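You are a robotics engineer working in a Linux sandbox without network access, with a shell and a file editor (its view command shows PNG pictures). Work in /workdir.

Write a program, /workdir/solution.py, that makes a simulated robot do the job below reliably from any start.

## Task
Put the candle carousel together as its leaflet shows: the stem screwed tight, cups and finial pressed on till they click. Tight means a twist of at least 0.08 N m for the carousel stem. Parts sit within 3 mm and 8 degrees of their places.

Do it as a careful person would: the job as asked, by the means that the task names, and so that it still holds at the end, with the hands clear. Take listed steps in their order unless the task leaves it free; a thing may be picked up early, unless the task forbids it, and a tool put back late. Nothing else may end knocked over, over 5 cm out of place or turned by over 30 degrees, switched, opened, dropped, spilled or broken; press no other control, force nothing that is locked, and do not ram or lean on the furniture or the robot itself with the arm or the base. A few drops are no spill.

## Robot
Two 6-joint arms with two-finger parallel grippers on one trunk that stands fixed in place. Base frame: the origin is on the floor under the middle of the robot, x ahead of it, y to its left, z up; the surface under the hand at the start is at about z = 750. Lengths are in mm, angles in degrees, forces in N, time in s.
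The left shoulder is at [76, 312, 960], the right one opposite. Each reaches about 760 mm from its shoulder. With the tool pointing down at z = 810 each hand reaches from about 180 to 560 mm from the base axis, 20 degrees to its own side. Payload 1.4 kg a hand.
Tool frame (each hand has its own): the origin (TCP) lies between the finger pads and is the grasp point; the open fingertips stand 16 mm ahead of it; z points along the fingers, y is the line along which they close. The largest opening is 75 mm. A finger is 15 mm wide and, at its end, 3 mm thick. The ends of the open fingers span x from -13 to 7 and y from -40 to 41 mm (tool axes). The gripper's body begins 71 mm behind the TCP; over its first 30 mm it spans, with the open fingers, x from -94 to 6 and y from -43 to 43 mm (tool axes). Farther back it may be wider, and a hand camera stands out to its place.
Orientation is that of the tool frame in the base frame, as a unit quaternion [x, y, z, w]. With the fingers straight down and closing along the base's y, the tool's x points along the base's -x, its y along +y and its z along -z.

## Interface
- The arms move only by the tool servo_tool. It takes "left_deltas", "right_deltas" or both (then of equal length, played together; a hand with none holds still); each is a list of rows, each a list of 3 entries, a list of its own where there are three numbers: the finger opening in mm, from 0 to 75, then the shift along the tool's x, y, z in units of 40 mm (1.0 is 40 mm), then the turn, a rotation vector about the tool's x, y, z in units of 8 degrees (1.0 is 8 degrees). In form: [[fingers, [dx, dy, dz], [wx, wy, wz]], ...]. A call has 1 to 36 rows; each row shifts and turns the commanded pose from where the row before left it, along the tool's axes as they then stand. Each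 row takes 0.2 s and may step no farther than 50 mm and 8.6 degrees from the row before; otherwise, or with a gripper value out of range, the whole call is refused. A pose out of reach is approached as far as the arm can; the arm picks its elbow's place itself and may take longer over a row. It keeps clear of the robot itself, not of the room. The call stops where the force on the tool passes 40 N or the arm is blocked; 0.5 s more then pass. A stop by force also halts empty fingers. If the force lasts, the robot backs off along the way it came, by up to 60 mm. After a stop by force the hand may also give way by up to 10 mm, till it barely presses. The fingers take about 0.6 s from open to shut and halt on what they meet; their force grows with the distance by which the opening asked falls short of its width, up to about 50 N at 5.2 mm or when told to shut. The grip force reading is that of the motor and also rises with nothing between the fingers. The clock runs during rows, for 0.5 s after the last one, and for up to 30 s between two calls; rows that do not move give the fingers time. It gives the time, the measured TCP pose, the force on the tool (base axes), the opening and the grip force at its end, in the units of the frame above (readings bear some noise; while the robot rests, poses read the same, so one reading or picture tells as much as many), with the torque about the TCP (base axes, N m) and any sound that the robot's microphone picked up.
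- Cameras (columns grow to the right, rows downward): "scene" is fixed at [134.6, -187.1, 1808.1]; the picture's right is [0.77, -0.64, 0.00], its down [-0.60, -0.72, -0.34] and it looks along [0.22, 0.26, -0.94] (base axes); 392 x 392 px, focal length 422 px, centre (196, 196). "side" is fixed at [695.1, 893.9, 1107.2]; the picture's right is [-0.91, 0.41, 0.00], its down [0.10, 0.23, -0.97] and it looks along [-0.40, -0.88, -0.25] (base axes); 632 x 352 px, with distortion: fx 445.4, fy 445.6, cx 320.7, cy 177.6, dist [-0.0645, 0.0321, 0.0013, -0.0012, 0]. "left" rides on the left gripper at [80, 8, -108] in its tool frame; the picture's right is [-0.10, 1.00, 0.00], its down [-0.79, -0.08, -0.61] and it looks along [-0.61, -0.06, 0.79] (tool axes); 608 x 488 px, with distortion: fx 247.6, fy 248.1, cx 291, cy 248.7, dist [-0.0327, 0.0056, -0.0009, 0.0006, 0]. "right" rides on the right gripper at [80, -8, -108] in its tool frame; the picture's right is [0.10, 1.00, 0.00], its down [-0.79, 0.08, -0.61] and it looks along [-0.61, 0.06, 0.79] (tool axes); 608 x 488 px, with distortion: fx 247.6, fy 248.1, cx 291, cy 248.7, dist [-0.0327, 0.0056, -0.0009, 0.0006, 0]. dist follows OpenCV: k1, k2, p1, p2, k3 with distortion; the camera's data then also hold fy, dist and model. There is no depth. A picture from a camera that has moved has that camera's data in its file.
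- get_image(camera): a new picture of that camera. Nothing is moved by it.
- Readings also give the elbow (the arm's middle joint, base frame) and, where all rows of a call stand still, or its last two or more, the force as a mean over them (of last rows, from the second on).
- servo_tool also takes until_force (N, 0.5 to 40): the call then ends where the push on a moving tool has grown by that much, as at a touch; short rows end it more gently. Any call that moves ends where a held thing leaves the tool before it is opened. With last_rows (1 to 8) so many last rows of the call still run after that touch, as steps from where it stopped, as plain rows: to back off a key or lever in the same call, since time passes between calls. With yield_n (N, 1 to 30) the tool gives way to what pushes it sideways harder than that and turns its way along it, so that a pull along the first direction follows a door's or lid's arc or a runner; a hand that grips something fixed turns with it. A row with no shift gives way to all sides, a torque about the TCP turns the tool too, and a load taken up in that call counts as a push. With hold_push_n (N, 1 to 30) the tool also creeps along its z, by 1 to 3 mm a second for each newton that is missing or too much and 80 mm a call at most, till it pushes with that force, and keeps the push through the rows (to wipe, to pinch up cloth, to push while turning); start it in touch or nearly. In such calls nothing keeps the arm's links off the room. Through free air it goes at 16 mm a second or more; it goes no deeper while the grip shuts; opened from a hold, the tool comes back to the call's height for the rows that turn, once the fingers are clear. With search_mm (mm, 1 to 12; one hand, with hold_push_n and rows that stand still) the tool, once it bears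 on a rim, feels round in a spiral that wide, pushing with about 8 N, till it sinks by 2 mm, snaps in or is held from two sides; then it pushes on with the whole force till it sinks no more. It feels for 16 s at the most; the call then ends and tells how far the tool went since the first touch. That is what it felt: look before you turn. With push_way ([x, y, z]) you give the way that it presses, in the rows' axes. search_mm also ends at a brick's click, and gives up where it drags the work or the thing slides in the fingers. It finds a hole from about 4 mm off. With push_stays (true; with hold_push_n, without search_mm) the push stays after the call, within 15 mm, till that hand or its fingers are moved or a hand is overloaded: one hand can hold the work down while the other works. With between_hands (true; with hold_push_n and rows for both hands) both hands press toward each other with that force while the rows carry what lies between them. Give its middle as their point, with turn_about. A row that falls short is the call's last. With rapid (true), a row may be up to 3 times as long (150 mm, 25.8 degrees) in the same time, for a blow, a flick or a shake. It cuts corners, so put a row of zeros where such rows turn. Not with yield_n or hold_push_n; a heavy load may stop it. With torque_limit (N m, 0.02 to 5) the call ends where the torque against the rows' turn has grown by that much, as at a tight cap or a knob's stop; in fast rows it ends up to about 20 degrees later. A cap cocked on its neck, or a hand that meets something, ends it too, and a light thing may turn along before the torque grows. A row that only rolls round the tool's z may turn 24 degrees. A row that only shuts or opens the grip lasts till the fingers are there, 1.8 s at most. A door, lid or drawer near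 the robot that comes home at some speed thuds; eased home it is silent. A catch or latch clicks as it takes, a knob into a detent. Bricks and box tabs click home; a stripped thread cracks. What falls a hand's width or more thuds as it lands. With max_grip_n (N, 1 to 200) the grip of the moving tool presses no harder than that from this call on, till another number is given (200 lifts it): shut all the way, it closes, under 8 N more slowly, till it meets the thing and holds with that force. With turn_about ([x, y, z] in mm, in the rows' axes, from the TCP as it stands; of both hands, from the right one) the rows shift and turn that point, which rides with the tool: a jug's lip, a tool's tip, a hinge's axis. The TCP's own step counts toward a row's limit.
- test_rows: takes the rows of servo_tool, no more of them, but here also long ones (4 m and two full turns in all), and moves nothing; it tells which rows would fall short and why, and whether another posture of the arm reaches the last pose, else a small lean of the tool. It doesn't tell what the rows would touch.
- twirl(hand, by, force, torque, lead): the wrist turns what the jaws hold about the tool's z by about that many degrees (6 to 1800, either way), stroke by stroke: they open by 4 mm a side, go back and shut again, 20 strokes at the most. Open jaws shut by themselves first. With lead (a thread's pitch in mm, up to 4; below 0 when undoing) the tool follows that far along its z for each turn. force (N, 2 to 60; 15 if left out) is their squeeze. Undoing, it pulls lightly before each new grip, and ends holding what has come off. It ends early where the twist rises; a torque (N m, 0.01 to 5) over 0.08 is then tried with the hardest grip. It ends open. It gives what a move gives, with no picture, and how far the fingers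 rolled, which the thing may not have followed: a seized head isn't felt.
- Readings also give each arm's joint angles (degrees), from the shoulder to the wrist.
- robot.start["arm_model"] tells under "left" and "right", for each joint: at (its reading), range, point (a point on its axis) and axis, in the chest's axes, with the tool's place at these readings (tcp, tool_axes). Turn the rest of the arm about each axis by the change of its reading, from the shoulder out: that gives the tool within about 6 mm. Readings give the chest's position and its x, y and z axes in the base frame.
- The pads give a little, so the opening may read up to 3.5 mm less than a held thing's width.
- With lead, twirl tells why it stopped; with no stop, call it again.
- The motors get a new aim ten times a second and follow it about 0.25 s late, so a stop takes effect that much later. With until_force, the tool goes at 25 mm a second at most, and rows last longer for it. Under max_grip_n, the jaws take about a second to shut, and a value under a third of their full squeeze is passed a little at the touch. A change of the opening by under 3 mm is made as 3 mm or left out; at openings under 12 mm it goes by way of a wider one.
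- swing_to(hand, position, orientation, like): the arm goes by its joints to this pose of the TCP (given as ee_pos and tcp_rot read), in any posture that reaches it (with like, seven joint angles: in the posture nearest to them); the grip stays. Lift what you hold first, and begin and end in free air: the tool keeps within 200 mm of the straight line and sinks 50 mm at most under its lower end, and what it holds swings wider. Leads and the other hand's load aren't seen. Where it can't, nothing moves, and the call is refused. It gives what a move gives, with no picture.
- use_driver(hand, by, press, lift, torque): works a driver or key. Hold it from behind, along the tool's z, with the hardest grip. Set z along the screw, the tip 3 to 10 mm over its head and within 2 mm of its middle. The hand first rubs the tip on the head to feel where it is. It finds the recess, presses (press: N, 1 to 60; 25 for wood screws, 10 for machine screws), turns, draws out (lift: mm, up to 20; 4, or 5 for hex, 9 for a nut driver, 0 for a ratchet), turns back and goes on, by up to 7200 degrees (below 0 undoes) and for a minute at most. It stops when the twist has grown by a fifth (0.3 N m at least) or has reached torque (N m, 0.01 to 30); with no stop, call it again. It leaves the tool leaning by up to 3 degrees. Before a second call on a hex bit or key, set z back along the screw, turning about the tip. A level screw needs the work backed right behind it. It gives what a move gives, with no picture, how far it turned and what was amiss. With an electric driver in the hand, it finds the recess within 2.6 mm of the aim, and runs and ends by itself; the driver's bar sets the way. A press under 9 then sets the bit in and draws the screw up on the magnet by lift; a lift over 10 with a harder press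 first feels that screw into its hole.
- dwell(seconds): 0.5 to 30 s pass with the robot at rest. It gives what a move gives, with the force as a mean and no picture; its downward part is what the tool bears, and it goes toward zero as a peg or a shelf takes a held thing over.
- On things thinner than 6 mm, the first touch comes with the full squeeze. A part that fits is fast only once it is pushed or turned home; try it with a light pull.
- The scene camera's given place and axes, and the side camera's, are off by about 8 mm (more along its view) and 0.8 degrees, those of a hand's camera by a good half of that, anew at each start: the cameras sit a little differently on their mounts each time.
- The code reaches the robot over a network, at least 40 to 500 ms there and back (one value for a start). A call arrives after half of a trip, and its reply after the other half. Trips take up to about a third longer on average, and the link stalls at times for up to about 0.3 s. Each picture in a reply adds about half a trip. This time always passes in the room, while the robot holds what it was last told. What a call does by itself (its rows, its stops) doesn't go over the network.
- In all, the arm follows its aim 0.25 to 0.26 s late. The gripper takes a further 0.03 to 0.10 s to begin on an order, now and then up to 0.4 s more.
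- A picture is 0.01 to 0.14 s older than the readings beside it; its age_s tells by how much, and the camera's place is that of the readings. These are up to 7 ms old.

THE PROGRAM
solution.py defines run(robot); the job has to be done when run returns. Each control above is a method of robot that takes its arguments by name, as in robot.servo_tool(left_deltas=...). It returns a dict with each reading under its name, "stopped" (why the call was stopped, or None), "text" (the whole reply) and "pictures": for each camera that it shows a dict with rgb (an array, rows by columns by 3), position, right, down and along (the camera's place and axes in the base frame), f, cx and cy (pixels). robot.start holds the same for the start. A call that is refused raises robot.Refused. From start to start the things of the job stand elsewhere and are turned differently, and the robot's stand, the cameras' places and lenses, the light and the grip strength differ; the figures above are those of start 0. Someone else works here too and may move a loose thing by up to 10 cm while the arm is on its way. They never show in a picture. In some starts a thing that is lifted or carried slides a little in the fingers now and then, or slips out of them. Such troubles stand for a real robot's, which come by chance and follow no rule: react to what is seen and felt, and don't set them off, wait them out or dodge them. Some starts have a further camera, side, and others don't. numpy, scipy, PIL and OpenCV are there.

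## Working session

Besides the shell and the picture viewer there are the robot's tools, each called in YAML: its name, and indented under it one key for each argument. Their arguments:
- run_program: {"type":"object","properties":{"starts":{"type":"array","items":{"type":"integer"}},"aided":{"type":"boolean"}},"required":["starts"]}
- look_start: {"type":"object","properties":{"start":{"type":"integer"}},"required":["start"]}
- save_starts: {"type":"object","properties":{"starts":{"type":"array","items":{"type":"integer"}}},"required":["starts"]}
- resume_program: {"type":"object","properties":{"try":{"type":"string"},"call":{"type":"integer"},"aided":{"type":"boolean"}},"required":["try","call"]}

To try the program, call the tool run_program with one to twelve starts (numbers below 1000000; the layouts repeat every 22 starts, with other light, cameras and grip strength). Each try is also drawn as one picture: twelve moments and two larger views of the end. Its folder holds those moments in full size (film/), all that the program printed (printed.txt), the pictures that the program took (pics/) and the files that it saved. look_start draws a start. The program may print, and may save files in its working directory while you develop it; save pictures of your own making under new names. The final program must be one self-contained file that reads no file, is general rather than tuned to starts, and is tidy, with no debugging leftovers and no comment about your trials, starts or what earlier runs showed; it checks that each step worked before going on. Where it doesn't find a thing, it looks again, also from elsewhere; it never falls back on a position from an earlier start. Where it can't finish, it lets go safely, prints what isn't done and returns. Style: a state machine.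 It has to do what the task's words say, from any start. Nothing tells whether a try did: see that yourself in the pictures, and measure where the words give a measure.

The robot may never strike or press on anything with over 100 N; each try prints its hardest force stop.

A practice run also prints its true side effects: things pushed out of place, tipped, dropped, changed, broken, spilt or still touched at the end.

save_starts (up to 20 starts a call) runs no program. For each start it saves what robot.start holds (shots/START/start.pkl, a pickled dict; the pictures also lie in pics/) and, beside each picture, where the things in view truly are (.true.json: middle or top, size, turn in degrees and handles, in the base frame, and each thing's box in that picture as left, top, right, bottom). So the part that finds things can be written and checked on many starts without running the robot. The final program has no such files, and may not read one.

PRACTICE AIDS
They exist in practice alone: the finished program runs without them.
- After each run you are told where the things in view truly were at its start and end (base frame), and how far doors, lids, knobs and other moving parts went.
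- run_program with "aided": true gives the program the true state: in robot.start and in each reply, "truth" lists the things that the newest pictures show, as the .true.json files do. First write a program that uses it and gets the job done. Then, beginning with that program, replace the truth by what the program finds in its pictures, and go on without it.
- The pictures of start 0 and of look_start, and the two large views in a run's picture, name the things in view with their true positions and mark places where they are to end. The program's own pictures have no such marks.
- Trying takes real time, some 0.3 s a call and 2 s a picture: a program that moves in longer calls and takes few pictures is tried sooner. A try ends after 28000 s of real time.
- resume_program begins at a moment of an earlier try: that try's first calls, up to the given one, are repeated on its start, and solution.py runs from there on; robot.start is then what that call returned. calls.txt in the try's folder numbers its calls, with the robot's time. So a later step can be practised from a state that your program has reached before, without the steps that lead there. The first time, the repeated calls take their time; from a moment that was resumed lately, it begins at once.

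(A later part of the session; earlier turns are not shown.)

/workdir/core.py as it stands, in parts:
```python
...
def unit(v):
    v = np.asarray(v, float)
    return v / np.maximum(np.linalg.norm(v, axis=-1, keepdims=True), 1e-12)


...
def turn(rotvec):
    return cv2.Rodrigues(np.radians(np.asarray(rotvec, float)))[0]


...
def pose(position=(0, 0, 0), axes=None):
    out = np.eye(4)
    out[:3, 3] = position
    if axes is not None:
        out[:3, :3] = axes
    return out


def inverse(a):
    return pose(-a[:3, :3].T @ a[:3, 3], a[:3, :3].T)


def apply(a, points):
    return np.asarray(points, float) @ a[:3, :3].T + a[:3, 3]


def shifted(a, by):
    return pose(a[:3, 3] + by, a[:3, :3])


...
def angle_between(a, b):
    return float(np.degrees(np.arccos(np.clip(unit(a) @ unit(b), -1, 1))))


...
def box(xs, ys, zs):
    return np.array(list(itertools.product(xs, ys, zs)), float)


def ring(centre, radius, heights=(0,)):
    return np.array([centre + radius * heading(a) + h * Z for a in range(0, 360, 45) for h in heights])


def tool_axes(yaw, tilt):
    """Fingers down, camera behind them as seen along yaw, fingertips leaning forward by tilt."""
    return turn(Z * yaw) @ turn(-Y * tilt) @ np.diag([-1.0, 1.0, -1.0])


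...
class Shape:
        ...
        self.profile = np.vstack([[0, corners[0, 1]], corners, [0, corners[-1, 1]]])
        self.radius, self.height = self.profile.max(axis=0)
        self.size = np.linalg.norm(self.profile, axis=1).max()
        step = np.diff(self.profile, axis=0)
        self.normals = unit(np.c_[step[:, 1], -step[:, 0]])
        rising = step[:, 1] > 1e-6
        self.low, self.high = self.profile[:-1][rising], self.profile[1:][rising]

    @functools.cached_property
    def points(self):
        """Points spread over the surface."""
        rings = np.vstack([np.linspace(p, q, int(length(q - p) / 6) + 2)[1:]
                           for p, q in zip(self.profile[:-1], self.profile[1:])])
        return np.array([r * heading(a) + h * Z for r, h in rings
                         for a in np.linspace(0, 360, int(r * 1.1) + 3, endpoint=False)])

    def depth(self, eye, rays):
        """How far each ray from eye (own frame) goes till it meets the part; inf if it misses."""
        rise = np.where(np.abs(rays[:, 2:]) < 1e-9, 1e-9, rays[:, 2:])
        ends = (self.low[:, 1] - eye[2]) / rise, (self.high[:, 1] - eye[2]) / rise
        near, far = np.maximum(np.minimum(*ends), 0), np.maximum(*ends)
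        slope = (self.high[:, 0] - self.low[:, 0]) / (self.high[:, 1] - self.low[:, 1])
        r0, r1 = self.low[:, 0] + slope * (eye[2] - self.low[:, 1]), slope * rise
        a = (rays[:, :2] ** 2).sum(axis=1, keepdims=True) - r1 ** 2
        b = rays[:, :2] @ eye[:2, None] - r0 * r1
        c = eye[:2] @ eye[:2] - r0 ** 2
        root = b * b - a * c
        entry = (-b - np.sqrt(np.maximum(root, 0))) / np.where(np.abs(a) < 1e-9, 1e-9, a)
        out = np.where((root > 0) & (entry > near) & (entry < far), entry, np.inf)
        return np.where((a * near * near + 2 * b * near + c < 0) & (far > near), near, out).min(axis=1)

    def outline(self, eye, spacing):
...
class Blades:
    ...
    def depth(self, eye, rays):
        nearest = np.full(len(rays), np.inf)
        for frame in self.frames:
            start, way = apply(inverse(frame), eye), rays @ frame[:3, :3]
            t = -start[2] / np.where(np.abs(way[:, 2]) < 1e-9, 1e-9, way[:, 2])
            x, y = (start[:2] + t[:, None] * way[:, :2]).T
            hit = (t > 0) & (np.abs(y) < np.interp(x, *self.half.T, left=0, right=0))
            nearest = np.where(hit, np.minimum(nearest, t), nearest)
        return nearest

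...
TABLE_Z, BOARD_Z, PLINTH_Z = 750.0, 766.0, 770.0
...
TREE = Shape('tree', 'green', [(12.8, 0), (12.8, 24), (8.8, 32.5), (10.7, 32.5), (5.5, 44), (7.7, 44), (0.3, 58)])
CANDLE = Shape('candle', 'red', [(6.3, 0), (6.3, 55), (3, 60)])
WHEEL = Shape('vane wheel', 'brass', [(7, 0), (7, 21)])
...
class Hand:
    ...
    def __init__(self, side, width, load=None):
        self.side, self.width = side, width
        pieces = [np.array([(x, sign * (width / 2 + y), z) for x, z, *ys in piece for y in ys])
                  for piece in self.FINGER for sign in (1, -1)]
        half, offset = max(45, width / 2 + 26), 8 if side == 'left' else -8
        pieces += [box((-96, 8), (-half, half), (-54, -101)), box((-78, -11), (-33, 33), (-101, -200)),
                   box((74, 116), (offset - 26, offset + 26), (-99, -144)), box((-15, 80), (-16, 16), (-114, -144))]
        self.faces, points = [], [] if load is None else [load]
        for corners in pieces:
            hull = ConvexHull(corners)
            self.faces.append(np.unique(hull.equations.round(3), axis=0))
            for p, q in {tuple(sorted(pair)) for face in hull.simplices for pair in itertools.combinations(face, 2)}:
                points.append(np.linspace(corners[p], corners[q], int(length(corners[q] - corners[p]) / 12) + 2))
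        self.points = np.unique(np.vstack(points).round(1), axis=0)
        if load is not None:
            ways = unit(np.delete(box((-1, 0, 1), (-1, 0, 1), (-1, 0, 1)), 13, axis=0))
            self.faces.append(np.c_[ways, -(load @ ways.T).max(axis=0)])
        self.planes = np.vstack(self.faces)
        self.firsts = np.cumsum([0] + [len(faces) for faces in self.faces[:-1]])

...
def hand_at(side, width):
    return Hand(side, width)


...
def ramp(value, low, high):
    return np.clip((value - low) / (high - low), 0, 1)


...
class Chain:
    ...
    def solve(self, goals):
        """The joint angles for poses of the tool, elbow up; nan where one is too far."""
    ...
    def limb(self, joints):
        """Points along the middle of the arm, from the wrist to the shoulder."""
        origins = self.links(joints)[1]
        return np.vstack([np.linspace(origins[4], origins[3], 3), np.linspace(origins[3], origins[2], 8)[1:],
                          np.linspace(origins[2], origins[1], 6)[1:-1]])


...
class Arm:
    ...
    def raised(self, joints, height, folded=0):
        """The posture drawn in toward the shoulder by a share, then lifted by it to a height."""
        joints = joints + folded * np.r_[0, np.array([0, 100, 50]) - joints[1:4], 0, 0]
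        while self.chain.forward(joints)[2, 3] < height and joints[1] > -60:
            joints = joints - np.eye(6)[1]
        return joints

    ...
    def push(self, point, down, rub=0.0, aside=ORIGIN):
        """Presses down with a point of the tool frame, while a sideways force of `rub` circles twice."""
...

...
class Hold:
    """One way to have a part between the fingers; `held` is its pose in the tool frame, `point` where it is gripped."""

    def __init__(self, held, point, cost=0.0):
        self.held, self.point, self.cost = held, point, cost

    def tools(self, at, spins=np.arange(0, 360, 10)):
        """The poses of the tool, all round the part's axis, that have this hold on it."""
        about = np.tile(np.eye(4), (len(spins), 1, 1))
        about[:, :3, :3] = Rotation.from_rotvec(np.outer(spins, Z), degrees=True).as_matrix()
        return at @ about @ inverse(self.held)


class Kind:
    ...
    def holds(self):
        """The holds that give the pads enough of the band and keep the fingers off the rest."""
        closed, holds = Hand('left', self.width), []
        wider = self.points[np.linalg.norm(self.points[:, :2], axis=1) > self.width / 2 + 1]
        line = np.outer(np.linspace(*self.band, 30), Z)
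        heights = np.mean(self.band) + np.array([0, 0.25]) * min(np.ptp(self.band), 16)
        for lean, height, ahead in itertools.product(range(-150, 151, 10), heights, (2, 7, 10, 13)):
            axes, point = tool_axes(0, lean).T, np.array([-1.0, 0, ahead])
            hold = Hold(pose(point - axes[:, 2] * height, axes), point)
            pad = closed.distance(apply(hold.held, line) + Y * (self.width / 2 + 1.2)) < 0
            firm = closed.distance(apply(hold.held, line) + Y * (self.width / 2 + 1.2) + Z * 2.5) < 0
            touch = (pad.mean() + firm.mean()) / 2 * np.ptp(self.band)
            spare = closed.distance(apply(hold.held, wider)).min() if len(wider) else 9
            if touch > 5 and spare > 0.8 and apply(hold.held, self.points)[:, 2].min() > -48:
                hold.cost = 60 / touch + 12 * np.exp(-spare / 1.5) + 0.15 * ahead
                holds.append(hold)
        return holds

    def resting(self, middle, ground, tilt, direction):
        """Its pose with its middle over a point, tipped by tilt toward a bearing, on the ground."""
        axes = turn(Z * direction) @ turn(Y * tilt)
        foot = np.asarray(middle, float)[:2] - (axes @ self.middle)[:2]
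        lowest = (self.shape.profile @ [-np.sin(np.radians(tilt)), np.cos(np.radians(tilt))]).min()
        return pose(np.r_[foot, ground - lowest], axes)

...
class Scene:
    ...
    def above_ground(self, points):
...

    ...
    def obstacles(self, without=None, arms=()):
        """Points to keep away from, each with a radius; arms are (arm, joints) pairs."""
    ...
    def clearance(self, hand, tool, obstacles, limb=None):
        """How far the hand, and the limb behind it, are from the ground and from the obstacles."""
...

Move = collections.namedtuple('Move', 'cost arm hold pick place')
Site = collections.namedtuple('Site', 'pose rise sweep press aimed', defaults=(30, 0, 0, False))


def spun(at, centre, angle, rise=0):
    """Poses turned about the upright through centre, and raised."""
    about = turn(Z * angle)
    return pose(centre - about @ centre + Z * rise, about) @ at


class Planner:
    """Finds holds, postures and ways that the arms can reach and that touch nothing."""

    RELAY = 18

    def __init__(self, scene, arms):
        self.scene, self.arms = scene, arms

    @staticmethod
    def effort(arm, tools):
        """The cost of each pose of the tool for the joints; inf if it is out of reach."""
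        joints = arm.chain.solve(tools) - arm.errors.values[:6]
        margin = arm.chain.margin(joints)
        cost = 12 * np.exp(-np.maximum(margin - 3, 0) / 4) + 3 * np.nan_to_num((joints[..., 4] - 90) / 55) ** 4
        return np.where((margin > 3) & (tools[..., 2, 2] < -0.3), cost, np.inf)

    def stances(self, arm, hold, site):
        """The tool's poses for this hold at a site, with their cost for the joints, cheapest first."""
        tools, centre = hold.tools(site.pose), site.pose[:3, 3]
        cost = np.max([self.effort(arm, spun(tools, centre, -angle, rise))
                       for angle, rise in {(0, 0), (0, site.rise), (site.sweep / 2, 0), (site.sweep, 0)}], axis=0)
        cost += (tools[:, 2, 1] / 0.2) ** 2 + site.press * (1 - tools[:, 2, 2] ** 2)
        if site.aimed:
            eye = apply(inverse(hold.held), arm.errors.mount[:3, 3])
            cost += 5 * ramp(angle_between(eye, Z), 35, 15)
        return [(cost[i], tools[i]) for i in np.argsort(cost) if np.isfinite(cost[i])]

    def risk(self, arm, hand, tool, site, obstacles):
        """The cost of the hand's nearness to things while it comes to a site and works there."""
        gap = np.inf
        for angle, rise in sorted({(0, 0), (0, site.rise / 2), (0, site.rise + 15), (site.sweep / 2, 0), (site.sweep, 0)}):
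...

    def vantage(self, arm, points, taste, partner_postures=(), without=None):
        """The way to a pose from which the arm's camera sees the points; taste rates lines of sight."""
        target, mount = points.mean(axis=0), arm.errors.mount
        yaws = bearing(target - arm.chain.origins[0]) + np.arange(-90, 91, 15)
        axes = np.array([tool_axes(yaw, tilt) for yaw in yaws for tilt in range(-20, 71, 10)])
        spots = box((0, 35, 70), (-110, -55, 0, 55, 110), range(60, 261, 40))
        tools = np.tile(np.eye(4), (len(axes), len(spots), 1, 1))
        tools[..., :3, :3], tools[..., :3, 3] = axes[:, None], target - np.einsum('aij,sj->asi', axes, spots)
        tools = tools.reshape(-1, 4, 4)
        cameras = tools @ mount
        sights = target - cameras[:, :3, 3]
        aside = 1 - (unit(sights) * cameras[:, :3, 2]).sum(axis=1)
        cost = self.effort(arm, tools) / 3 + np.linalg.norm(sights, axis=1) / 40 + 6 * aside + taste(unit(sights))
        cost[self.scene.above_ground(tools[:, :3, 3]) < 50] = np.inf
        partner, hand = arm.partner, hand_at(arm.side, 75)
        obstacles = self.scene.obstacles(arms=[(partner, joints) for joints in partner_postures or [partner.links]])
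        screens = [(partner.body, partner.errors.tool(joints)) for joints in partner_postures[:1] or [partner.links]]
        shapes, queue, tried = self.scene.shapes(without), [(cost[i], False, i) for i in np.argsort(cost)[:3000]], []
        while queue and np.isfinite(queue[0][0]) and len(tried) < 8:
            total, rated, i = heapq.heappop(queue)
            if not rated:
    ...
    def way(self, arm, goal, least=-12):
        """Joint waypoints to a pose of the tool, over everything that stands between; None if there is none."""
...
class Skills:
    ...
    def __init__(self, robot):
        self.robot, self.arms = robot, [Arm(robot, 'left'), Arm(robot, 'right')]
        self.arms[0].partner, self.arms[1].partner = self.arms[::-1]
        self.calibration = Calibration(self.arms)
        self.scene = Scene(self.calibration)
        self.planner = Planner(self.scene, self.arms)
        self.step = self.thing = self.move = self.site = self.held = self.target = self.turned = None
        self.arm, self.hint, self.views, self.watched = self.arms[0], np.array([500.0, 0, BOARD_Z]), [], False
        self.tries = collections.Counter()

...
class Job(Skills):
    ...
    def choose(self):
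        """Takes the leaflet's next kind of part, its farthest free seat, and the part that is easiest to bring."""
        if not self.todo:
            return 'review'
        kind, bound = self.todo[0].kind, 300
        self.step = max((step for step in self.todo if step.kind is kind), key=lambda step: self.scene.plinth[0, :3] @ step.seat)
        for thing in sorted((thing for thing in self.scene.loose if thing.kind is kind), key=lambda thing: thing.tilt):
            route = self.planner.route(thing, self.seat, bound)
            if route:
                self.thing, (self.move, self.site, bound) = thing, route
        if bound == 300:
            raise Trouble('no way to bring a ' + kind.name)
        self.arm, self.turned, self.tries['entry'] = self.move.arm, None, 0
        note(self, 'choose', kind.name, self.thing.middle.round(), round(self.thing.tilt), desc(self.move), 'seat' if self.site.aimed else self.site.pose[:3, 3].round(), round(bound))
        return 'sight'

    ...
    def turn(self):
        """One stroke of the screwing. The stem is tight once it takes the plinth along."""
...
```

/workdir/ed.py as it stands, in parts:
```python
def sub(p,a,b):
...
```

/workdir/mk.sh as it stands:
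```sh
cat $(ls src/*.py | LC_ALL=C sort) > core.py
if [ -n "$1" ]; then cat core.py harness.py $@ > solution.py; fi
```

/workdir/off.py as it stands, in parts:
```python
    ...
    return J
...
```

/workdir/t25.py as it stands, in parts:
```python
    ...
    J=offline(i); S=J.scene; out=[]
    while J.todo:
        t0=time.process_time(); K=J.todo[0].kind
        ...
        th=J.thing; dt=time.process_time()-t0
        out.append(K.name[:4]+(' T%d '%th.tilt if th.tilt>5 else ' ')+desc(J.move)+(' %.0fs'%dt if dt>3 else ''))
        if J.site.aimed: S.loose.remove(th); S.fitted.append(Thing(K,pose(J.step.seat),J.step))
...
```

View /workdir/v1.png

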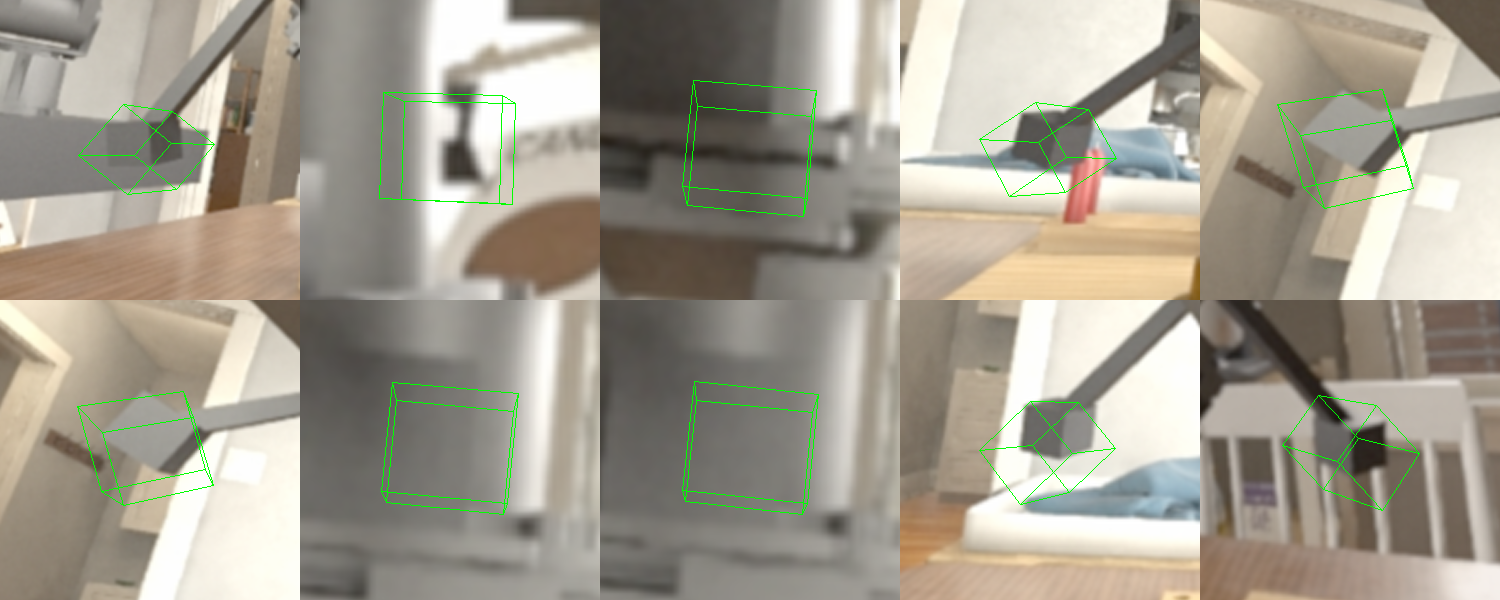

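```bash
cd /workdir; cat ed.py; python - <<'E'
from ed import *
sub('b_shapes',"""                   box((74, 116), (offset - 26, offset + 26), (-99, -144)), box((-15, 80), (-16, 16), (-114, -144))]""",
"""                   apply(pose([80, offset, -108], turn(-Y * 38)), box((-14, 14), (-17, 17), (-26, 2))),
                   box((-15, 85), (-16, 16), (-114, -144))]""")
sub('b_shapes',"[(6.3, 0), (6.3, 55), (3, 60)]","[(6.3, 0), (6.3, 57.3), (1.7, 64)]")
sub('b_shapes',"""        for frame in self.frames:
            rim = apply(frame, self.rim)
""","""        facing = lambda frame: abs(unit(eye - apply(frame, 30 * X)) @ frame[:3, 2])
        for frame in [frame for frame in self.frames if facing(frame) > 0.2] or self.frames:
            rim = apply(frame, self.rim)
""")
sub('f_scene','''    """One way to have a part between the fingers; `held` is its pose in the tool frame, `point` where it is gripped."""

    def __init__(self, held, point, cost=0.0):
        self.held, self.point, self.cost = held, point, cost
''','''    """One way to have a part between the fingers: its pose `held` in the tool frame, gripped at `point`.

    A crude hold only serves to get a lying part out of a tight spot.
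    """

    def __init__(self, held, point, opening, cost=0.0, crude=False):
        self.held, self.point, self.opening, self.cost, self.crude = held, point, opening, cost, crude
''')
sub('f_scene',"Hold(pose(point - axes[:, 2] * height, axes), point)","Hold(pose(point - axes[:, 2] * height, axes), point, self.opening)")
sub('f_scene','''    def resting(self, middle''','''    @functools.cached_property
    def pinches(self):
        """The crude holds: aslant or endwise on the lying part."""
        pinches = []
        for skew, tilt, ahead in itertools.product(range(0, 360, 15), range(-20, 41, 10), (10, 13)):
            axes, point = tool_axes(skew, tilt).T @ turn(Y * 90), np.array([-1.0, 0, ahead])
            held = pose(point - axes @ self.points.mean(axis=0), axes)
            x, y, _ = apply(held, self.points).T
            between = y[(x > -16) & (x < 8)]
            if np.ptp(between) < 66:
                held = shifted(held, -Y * (between.min() + between.max()) / 2)
                cost = 0.3 * ahead + 6 * np.sin(np.radians(2 * skew)) ** 2
                pinches.append(Hold(held, point, min(round(np.ptp(between)) + 12, 75), cost, True))
        return pinches

    def resting(self, middle''')
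between('g_plan','Move = collections','    def vantage(','''Move = collections.namedtuple('Move', 'cost arm hold pick place')


class Site:
    """A pose at which a part is taken up or put down.

    The hand comes from `rise` over it and turns through `sweep` there; `press` weighs a tilted push.
    """

    def __init__(self, at, rise=30, sweep=0, press=0, aimed=False):
        self.pose, self.rise, self.sweep, self.press, self.aimed = at, rise, sweep, press, aimed


def spun(at, centre, angle, rise=0):
    """Poses turned about the upright through centre, and raised."""
    about = turn(Z * angle)
    return pose(centre - about @ centre + Z * rise, about) @ at


def effort(arm, tools):
    """The cost of each pose of the tool for the joints; inf if it is out of reach."""
    joints = arm.chain.solve(tools) - arm.errors.values[:6]
    margin = arm.chain.margin(joints)
    cost = 12 * np.exp(-np.maximum(margin - 3, 0) / 4) + 3 * np.nan_to_num((joints[..., 4] - 90) / 55) ** 4
    return np.where((margin > 3) & (tools[..., 2, 2] < -0.3), cost, np.inf)


class Router:
    """Finds the arm, the hold and the postures that bring one part to its seat, in several moves if need be."""

    RELAY = 18

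    def __init__(self, scene, arms, thing):
        self.scene, self.arms, self.thing, self.obstacles = scene, arms, thing, scene.obstacles(without=thing)
        self.stances, self.stance, self.stages, self.onward = map(
            functools.cache, (self.stances, self.stance, self.stages, self.onward))

    def stances(self, arm, hold, site):
        """The tool's poses for this hold at a site, with their cost for the joints, cheapest first."""
        tools, centre = hold.tools(site.pose), site.pose[:3, 3]
        lowest = tools[:, 2, :3] @ hand_at(arm.side, hold.opening).points[::4].T + tools[:, 2, 3:]
        tools = tools[lowest.min(axis=1) > TABLE_Z]
        if not len(tools):
            return []
        cost = np.max([effort(arm, spun(tools, centre, -angle, rise))
                       for angle, rise in {(0, 0), (0, site.rise), (site.sweep / 2, 0), (site.sweep, 0)}], axis=0)
        cost += (tools[:, 2, 1] / 0.2) ** 2 + site.press * (1 - tools[:, 2, 2] ** 2)
        if site.aimed:
            eye = apply(inverse(hold.held), arm.errors.mount[:3, 3])
            cost += 5 * ramp(angle_between(eye, Z), 35, 15)
        return [(cost[i], tools[i]) for i in np.argsort(cost) if np.isfinite(cost[i])]

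    def risk(self, arm, hand, tool, site):
        """The cost of the hand's nearness to things while it comes to a site and works there."""
        gap = np.inf
        for angle, rise in sorted({(0, 0), (0, site.rise / 2), (0, site.rise + 15), (site.sweep / 2, 0), (site.sweep, 0)}):
            gap = min(gap, self.scene.clearance(hand, spun(tool, site.pose[:3, 3], -angle, rise), self.obstacles))
            if gap < 0.5:
                return np.inf
        gap = min(gap, self.scene.clearance(hand, tool, self.obstacles, arm.chain.limb(arm.chain.solve(tool))))
        sight = np.linspace(apply(tool, arm.errors.mount[:3, 3]), site.pose[:3, 3] + site.rise / 2 * Z, 12)[:-3]
        blind = site.aimed and cdist(sight, self.obstacles[:, :3]).min() < 10
        return 25 * np.exp(-gap / 3) + 3 * np.exp(-gap / 10) + 6 * blind if gap >= 0.5 else np.inf

    def stance(self, arm, hold, site):
        """The cheapest stance, all told, as (cost, tool)."""
        hand, best = hand_at(arm.side, hold.opening), (np.inf, None)
        for cost, tool in self.stances(arm, hold, site):
            if cost >= best[0]:
                break
            cost += self.risk(arm, hand, tool, site)
            if cost < best[0]:
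                best = cost, tool
        return best

    def move(self, source, goal, holds, bound=90):
        """The cheapest way for one hand to take the part at one site and put it down at another, or None."""
        options, best = [], None
        for arm, hold in itertools.product(self.arms, holds):
            picks = self.stances(arm, hold, source)
            places = picks and self.stances(arm, hold, goal)
            if places:
                options.append((hold.cost + picks[0][0] + places[0][0], places[0][0], arm, hold))
        for least, placing, arm, hold in sorted(options, key=lambda option: option[0]):
            if least >= bound:
                break
            taking, pick = self.stance(arm, hold, source)
            if hold.cost + taking + placing < bound:
                placing, place = self.stance(arm, hold, goal)
                if hold.cost + taking + placing < bound:
                    bound = hold.cost + taking + placing
                    best = Move(bound, arm, hold, pick, place)
        return best

    def stages(self, tilt, rise=0):
        """Free places on the table, between the arms, where the part can be put down at one of its rests."""
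        spots = [spot for spot in box((320, 290, 350), (60, -60, 150, -150), [TABLE_Z])
                 if self.scene.above_ground(ring(spot, 45, [1])).min() > 0.9
                 and cdist([spot[:2]], self.obstacles[:, :2]).min() > 60]
        return [Site(self.thing.kind.resting(spot, TABLE_Z + rise, tilt, direction), 20)
                for spot in spots[:2 if tilt else 4] for direction in (range(0, 360, 45) if tilt else [0])]

    def onward(self, stage, goal):
        """The cost of going on from a place on the table, by way of standing upright if that is better."""
        holds = self.thing.kind.holds
        direct = self.move(stage, goal, holds)
        cost = direct.cost if direct else np.inf
        for upright in self.stages(0)[:2] * int(stage.pose[2, 2] < 0.99):
            rest = self.RELAY + self.onward(upright, goal)
            move = cost - rest > 8 and self.move(stage, upright, holds, min(cost - rest, 90))
            cost = move.cost + rest if move else cost
        return cost

    def route(self, goal, bound):
        """The first move toward the goal, where it ends, and the cost of all; None if there is no way."""
        kind, source, best = self.thing.kind, Site(self.thing.pose), None
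        move = self.move(source, goal, kind.holds, min(bound, 90))
        if move:
            best, bound = (move, goal, move.cost), move.cost
        ways = [(kind.holds, tilt, self.RELAY * (1.5 if tilt else 1)) for tilt in kind.rests]
        if self.thing.tilt > 30:
            ways.append((kind.pinches, kind.rest(self.thing.tilt), self.RELAY * 2))
        for holds, tilt, toll in ways:
            for stage in self.stages(tilt):
                first = bound - toll > 20 and self.move(source, stage, holds, min(bound - toll - 10, 90))
                if first and toll + first.cost + self.onward(stage, goal) < bound:
                    bound = toll + first.cost + self.onward(stage, goal)
                    best = first, stage, bound
        return best


class Planner:
    """Finds places to look from, and ways for the arms that touch nothing."""

    def __init__(self, scene):
        self.scene = scene

''')
sub('g_plan',"cost = self.effort(arm, tools) / 3","cost = effort(arm, tools) / 3")
sub('f_scene','''    def resting(self, middle''','''    def rest(self, tilt):
        return min(self.rests, key=lambda rest: abs(rest - tilt))

    def resting(self, middle''')
sub('h_job',"Planner(self.scene, self.arms)","Planner(self.scene)")
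sub('h_job',"route = self.planner.route(thing, self.seat, bound)","route = Router(self.scene, self.arms, thing).route(self.seat, bound)")
E
sh mk.sh; sed -i "s/out.append(K.name\[:4\]+/out.append(K.name[:4]+('CRUDE' if J.move.hold.crude else '')+/" t25.py; export OMP_NUM_THREADS=1; sed -i "s/^    while J.todo:/    S.loose=[t for t in S.loose if t.kind is not CANDLES]\n    while J.todo:\n        if J.todo[0].kind is CANDLES: S.fitted.append(Thing(CANDLES,pose(J.todo[0].seat),J.todo[0])); continue/" t25.py; (timeout 550 python t25.py 0 1 2 4 5 6 7 8 9 10 > t25a.txt 2>&1 &  timeout 550 python t25.py 12 15 16 18 13 14 19 20 21 17 > t25b.txt 2>&1; wait); cat t25a.txt t25b.txt | sed 's/| \(stem\|vane\|cup\|tree\) [lr] c[12]\?[0-9] [^|]*//g'
```

```text
def sub(p,a,b):
    p='src/'+p+'.py' if '.' not in p else p
    s=open(p).read(); assert a in s,(p,a); open(p,'w').write(s.replace(a,b))
def between(p,a,b,new):
    p='src/'+p+'.py' if '.' not in p else p
    s=open(p).read(); i=s.index(a); j=s.index(b,i+1) if b else len(s); open(p,'w').write(s[:i]+new+s[j:])
0 [498.  55.] | tree T90 l c48 l-59 a13 -24/36>-29/60 | fini T89 r c52 l-70 a13 -52/22>40/69
1 [497.  44.] | finiCRUDE T89 r c31 l82 a13 3/9>0/9 9s RELAY T90 | fini T90 l c45 l-59 a13 44/30>-37/60
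2 [478.  55.] | cup T59 r c29 l29 a10 86/30>-19/29 | fini T90 r c61 l-59 a13 62/31>40/59 5s
4 [498.  98.] | cup T56 l c19 l9 a7 1/46>80/10 | cup T62 l c24 l-39 a10 90/22>-9/39 | finiCRUDE T90 r c25 l-90 a13 7/29>135/9 11s RELAY T90 | fini T90 l c45 l-59 a13 44/30>-39/59
5 [484.  94.] | cup T67 l c12 l-90 a10 -71/24>-90/30 12s RELAY T59 | cup T59 r c17 l9 a7 90/49>-30/9 | fini T89 r c62 l59 a13 33/29>-21/59 20s
6 [479.  37.] | finiCRUDE T90 r c37 l-95 a13 -25/19>142/5 10s RELAY T90 | fini T90 r c45 l-59 a13 -45/30>37/59
7 [506. 104.] | cup T63 r c29 l19 a13 93/44>-28/20 | **FAIL cup 5s T113 | tree T89 r c18 l-110 a13 -12/20>135/19 14s RELAY T90 | tree T90 r c21 l-59 a10 -45/30>21/60 | fini T89 r c66 l59 a13 55/29>-18/60 21s
8 [524. -49.] | finiCRUDE T90 r c22 l-87 a13 -148/2>-150/9 17s RELAY T90 | fini T90 r c45 l-59 a13 135/30>7/60
9 [483.  62.] | finiCRUDE T89 r c29 l-90 a13 23/19>0/0 13s RELAY T90 | fini T90 l c45 l-59 a13 44/30>-38/60
10 [457.  51.] | tree T89 l c23 l-59 a10 10/29>-14/59 | tree T89 l c28 l-59 a13 -11/31>-44/59 | fini r c38 l-29 a13 9/29>25/29
12 [554. -53.] | cup T57 r c34 l-50 a10 41/17>40/49 | **FAIL cup 0s | **FAIL cup 0s | tree T90 r c20 l39 a13 10/50>-80/39 12s RELAY T0 | **FAIL tree 0s | **FAIL finial 1s T90
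15 [485. -65.] | tree T90 r c19 l-119 a13 1/29>90/29 11s RELAY T90 | tree T90 r c15 l-59 a13 -90/30>47/59 | finiCRUDE T90 r c37 l-99 a13 3/19>104/19 7s RELAY T90 | fini T90 l c45 l-59 a13 -135/30>-42/59
16 [513.  57.] | finiCRUDE T89 r c24 l-90 a13 8/30>135/9 10s RELAY T90 | fini T90 l c45 l-59 a13 44/30>-29/59
18 [473.  97.] | cup T59 l c17 l9 a7 1/49>79/10 | tree T90 r c25 l-130 a13 2/39>90/40 15s RELAY T90 | tree T90 r c14 l-59 a13 -90/30>39/60 | finiCRUDE T89 r c33 l-99 a13 -11/20>104/19 10s RELAY T90 | fini T90 l c45 l-59 a13 -135/30>-20/60
13 [499.  37.] | cup l c30 l29 a7 -90/29>27/30 | cup T64 r c25 l19 a13 82/45>107/19 | fini T89 r c23 l100 a13 -72/10>134/9 14s RELAY T90 | fini T90 r c45 l-59 a13 -45/30>37/60
14 [562.  47.] | cup r c30 l-50 a10 50/49>62/50 7s | finiCRUDE T90 r c23 l99 a13 -52/9>150/9 11s RELAY T90 | fini T90 r c45 l-59 a13 -45/30>22/60
19 [493. 111.] | fini T90 r c68 l50 a10 48/41>102/50 12s
20 [538.  -4.] | cup r c41 l-50 a10 49/49>59/49 5s | cup T66 l c13 l-90 a10 -91/23>-90/30 9s RELAY T59 | cup T59 r c16 l9 a7 90/49>109/9 | fini T90 r c31 l100 a13 -77/9>-45/9 11s RELAY T90 | fini T90 r c45 l-59 a13 135/30>39/59
21 [523. -51.] | cup T62 r c17 l9 a7 -1/52>104/9 | **FAIL tree 0s | fini r c31 l-29 a13 0/30>24/29
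17 [552. -45.] | cup T110 r c26 l59 a13 0/50>0/0 13s RELAY T59 | cup T59 r c18 l-19 a10 135/39>54/20 | fini T90 r c48 l-59 a13 -88/30>4/59
```

```bash
cd /workdir; wc -l src/*.py; cat src/g_plan.py
```

```text
   100 src/a_geom.py
   246 src/b_shapes.py
   239 src/c_vision.py
   345 src/d_arm.py
    58 src/e_calib.py
   194 src/f_scene.py
   115 src/fz_find.py
   207 src/g_plan.py
   607 src/h_job.py
  2111 total
# ---------------------------------------------------------------- planning

Move = collections.namedtuple('Move', 'cost arm hold pick place')


class Site:
    """A pose at which a part is taken up or put down.

    The hand comes from `rise` over it and turns through `sweep` there; `press` weighs a tilted push.
    """

    def __init__(self, at, rise=30, sweep=0, press=0, aimed=False):
        self.pose, self.rise, self.sweep, self.press, self.aimed = at, rise, sweep, press, aimed


def spun(at, centre, angle, rise=0):
    """Poses turned about the upright through centre, and raised."""
    about = turn(Z * angle)
    return pose(centre - about @ centre + Z * rise, about) @ at


def effort(arm, tools):
    """The cost of each pose of the tool for the joints; inf if it is out of reach."""
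    joints = arm.chain.solve(tools) - arm.errors.values[:6]
    margin = arm.chain.margin(joints)
    cost = 12 * np.exp(-np.maximum(margin - 3, 0) / 4) + 3 * np.nan_to_num((joints[..., 4] - 90) / 55) ** 4
    return np.where((margin > 3) & (tools[..., 2, 2] < -0.3), cost, np.inf)


class Router:
    """Finds the arm, the hold and the postures that bring one part to its seat, in several moves if need be."""

    RELAY = 18

    def __init__(self, scene, arms, thing):
        self.scene, self.arms, self.thing, self.obstacles = scene, arms, thing, scene.obstacles(without=thing)
        self.stances, self.stance, self.stages, self.onward = map(
            functools.cache, (self.stances, self.stance, self.stages, self.onward))

    def stances(self, arm, hold, site):
        """The tool's poses for this hold at a site, with their cost for the joints, cheapest first."""
        tools, centre = hold.tools(site.pose), site.pose[:3, 3]
        lowest = tools[:, 2, :3] @ hand_at(arm.side, hold.opening).points[::4].T + tools[:, 2, 3:]
        tools = tools[lowest.min(axis=1) > TABLE_Z]
        if not len(tools):
            return []
        cost = np.max([effort(arm, spun(tools, centre, -angle, rise))
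                       for angle, rise in {(0, 0), (0, site.rise), (site.sweep / 2, 0), (site.sweep, 0)}], axis=0)
        cost += (tools[:, 2, 1] / 0.2) ** 2 + site.press * (1 - tools[:, 2, 2] ** 2)
        if site.aimed:
            eye = apply(inverse(hold.held), arm.errors.mount[:3, 3])
            cost += 5 * ramp(angle_between(eye, Z), 35, 15)
        return [(cost[i], tools[i]) for i in np.argsort(cost) if np.isfinite(cost[i])]

    def risk(self, arm, hand, tool, site):
        """The cost of the hand's nearness to things while it comes to a site and works there."""
        gap = np.inf
        for angle, rise in sorted({(0, 0), (0, site.rise / 2), (0, site.rise + 15), (site.sweep / 2, 0), (site.sweep, 0)}):
            gap = min(gap, self.scene.clearance(hand, spun(tool, site.pose[:3, 3], -angle, rise), self.obstacles))
            if gap < 0.5:
                return np.inf
        gap = min(gap, self.scene.clearance(hand, tool, self.obstacles, arm.chain.limb(arm.chain.solve(tool))))
        sight = np.linspace(apply(tool, arm.errors.mount[:3, 3]), site.pose[:3, 3] + site.rise / 2 * Z, 12)[:-3]
        blind = site.aimed and cdist(sight, self.obstacles[:, :3]).min() < 10
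        return 25 * np.exp(-gap / 3) + 3 * np.exp(-gap / 10) + 6 * blind if gap >= 0.5 else np.inf

    def stance(self, arm, hold, site):
        """The cheapest stance, all told, as (cost, tool)."""
        hand, best = hand_at(arm.side, hold.opening), (np.inf, None)
        for cost, tool in self.stances(arm, hold, site):
            if cost >= best[0]:
                break
            cost += self.risk(arm, hand, tool, site)
            if cost < best[0]:
                best = cost, tool
        return best

    def move(self, source, goal, holds, bound=90):
        """The cheapest way for one hand to take the part at one site and put it down at another, or None."""
        options, best = [], None
        for arm, hold in itertools.product(self.arms, holds):
            picks = self.stances(arm, hold, source)
            places = picks and self.stances(arm, hold, goal)
            if places:
                options.append((hold.cost + picks[0][0] + places[0][0], places[0][0], arm, hold))
        for least, placing, arm, hold in sorted(options, key=lambda option: option[0]):
            if least >= bound:
                break
            taking, pick = self.stance(arm, hold, source)
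            if hold.cost + taking + placing < bound:
                placing, place = self.stance(arm, hold, goal)
                if hold.cost + taking + placing < bound:
                    bound = hold.cost + taking + placing
                    best = Move(bound, arm, hold, pick, place)
        return best

    def stages(self, tilt, rise=0):
        """Free places on the table, between the arms, where the part can be put down at one of its rests."""
        spots = [spot for spot in box((320, 290, 350), (60, -60, 150, -150), [TABLE_Z])
                 if self.scene.above_ground(ring(spot, 45, [1])).min() > 0.9
                 and cdist([spot[:2]], self.obstacles[:, :2]).min() > 60]
        return [Site(self.thing.kind.resting(spot, TABLE_Z + rise, tilt, direction), 20)
                for spot in spots[:2 if tilt else 4] for direction in (range(0, 360, 45) if tilt else [0])]

    def onward(self, stage, goal):
        """The cost of going on from a place on the table, by way of standing upright if that is better."""
        holds = self.thing.kind.holds
        direct = self.move(stage, goal, holds)
        cost = direct.cost if direct else np.inf
        for upright in self.stages(0)[:2] * int(stage.pose[2, 2] < 0.99):
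            rest = self.RELAY + self.onward(upright, goal)
            move = cost - rest > 8 and self.move(stage, upright, holds, min(cost - rest, 90))
            cost = move.cost + rest if move else cost
        return cost

    def route(self, goal, bound):
        """The first move toward the goal, where it ends, and the cost of all; None if there is no way."""
        kind, source, best = self.thing.kind, Site(self.thing.pose), None
        move = self.move(source, goal, kind.holds, min(bound, 90))
        if move:
            best, bound = (move, goal, move.cost), move.cost
        ways = [(kind.holds, tilt, self.RELAY * (1.5 if tilt else 1)) for tilt in kind.rests]
        if self.thing.tilt > 30:
            ways.append((kind.pinches, kind.rest(self.thing.tilt), self.RELAY * 2))
        for holds, tilt, toll in ways:
            for stage in self.stages(tilt):
                first = bound - toll > 20 and self.move(source, stage, holds, min(bound - toll - 10, 90))
                if first and toll + first.cost + self.onward(stage, goal) < bound:
                    bound = toll + first.cost + self.onward(stage, goal)
                    best = first, stage, bound
        return best


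class Planner:
    """Finds places to look from, and ways for the arms that touch nothing."""

    def __init__(self, scene):
        self.scene = scene

    def vantage(self, arm, points, taste, partner_postures=(), without=None):
        """The way to a pose from which the arm's camera sees the points; taste rates lines of sight."""
        target, mount = points.mean(axis=0), arm.errors.mount
        yaws = bearing(target - arm.chain.origins[0]) + np.arange(-90, 91, 15)
        axes = np.array([tool_axes(yaw, tilt) for yaw in yaws for tilt in range(-20, 71, 10)])
        spots = box((0, 35, 70), (-110, -55, 0, 55, 110), range(60, 261, 40))
        tools = np.tile(np.eye(4), (len(axes), len(spots), 1, 1))
        tools[..., :3, :3], tools[..., :3, 3] = axes[:, None], target - np.einsum('aij,sj->asi', axes, spots)
        tools = tools.reshape(-1, 4, 4)
        cameras = tools @ mount
        sights = target - cameras[:, :3, 3]
        aside = 1 - (unit(sights) * cameras[:, :3, 2]).sum(axis=1)
        cost = effort(arm, tools) / 3 + np.linalg.norm(sights, axis=1) / 40 + 6 * aside + taste(unit(sights))
        cost[self.scene.above_ground(tools[:, :3, 3]) < 50] = np.inf
        partner, hand = arm.partner, hand_at(arm.side, 75)
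        obstacles = self.scene.obstacles(arms=[(partner, joints) for joints in partner_postures or [partner.links]])
        screens = [(partner.body, partner.errors.tool(joints)) for joints in partner_postures[:1] or [partner.links]]
        shapes, queue, tried = self.scene.shapes(without), [(cost[i], False, i) for i in np.argsort(cost)[:3000]], []
        while queue and np.isfinite(queue[0][0]) and len(tried) < 8:
            total, rated, i = heapq.heappop(queue)
            if not rated:
                if self.scene.clearance(hand, tools[i], obstacles, arm.chain.limb(arm.chain.solve(tools[i]))) > 18:
                    view = Sight(arm.lens, cameras[i], [(hand, tools[i])] + screens)
                    hidden = 1 - (view.shows(points, 6) & view.reaches(points, shapes)).mean()
                    heapq.heappush(queue, (total + 12 * hidden, True, i))
            elif all(length(tools[i, :3, 3] - place) > 50 for place in tried):
                way = self.way(arm, tools[i], -4)
                if way is not None:
                    return way
                tried.append(tools[i, :3, 3])
        return None

    def way(self, arm, goal, least=-12):
        """Joint waypoints to a pose of the tool, over everything that stands between; None if there is none."""
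        start, end = arm.links, arm.errors.joints(goal)
        if arm.chain.margin(end) < 1:
            return None
        obstacles = self.scene.obstacles(arms=[(arm.partner, arm.partner.links)])
        ways = [[end]]
        for folded, height in itertools.product((0, 0.5, 1), range(830, 1080, 35)):
            ways.append([arm.raised(start, height), arm.raised(start, height, folded),
                         arm.raised(end, height, folded), arm.raised(end, height), end])
        best = least, None
        for waypoints in ways:
            spare = self.spare(arm, [start] + waypoints, obstacles, best[0])
            if spare >= 0:
                return waypoints
            if spare > best[0]:
                best = spare, waypoints
        return best[1]

    def spare(self, arm, waypoints, obstacles, bound):
        """By how much a way keeps more than the wanted distance, which is least near its ends."""
        path = np.vstack([np.linspace(p, q, int(np.abs(q - p).max() / 2.5) + 2)[1:]
                          for p, q in zip(waypoints[:-1], waypoints[1:])])
        gap = lambda joints, tool: self.scene.clearance(arm.body, tool, obstacles, arm.chain.limb(joints))
        ends = [(tool[:3, 3], gap(joints, tool)) for joints in (waypoints[0], waypoints[-1])
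                for tool in [arm.errors.tool(joints)]]
        spare = np.inf
        for joints in path[np.argsort(np.arange(len(path)) % 4, kind='stable')]:
            tool = arm.errors.tool(joints)
            wanted = min(22, *(own - 2 + 0.1 * length(tool[:3, 3] - place) for place, own in ends))
            spare = min(spare, gap(joints, tool) - wanted)
            if spare <= bound:
                break
        return spare
```

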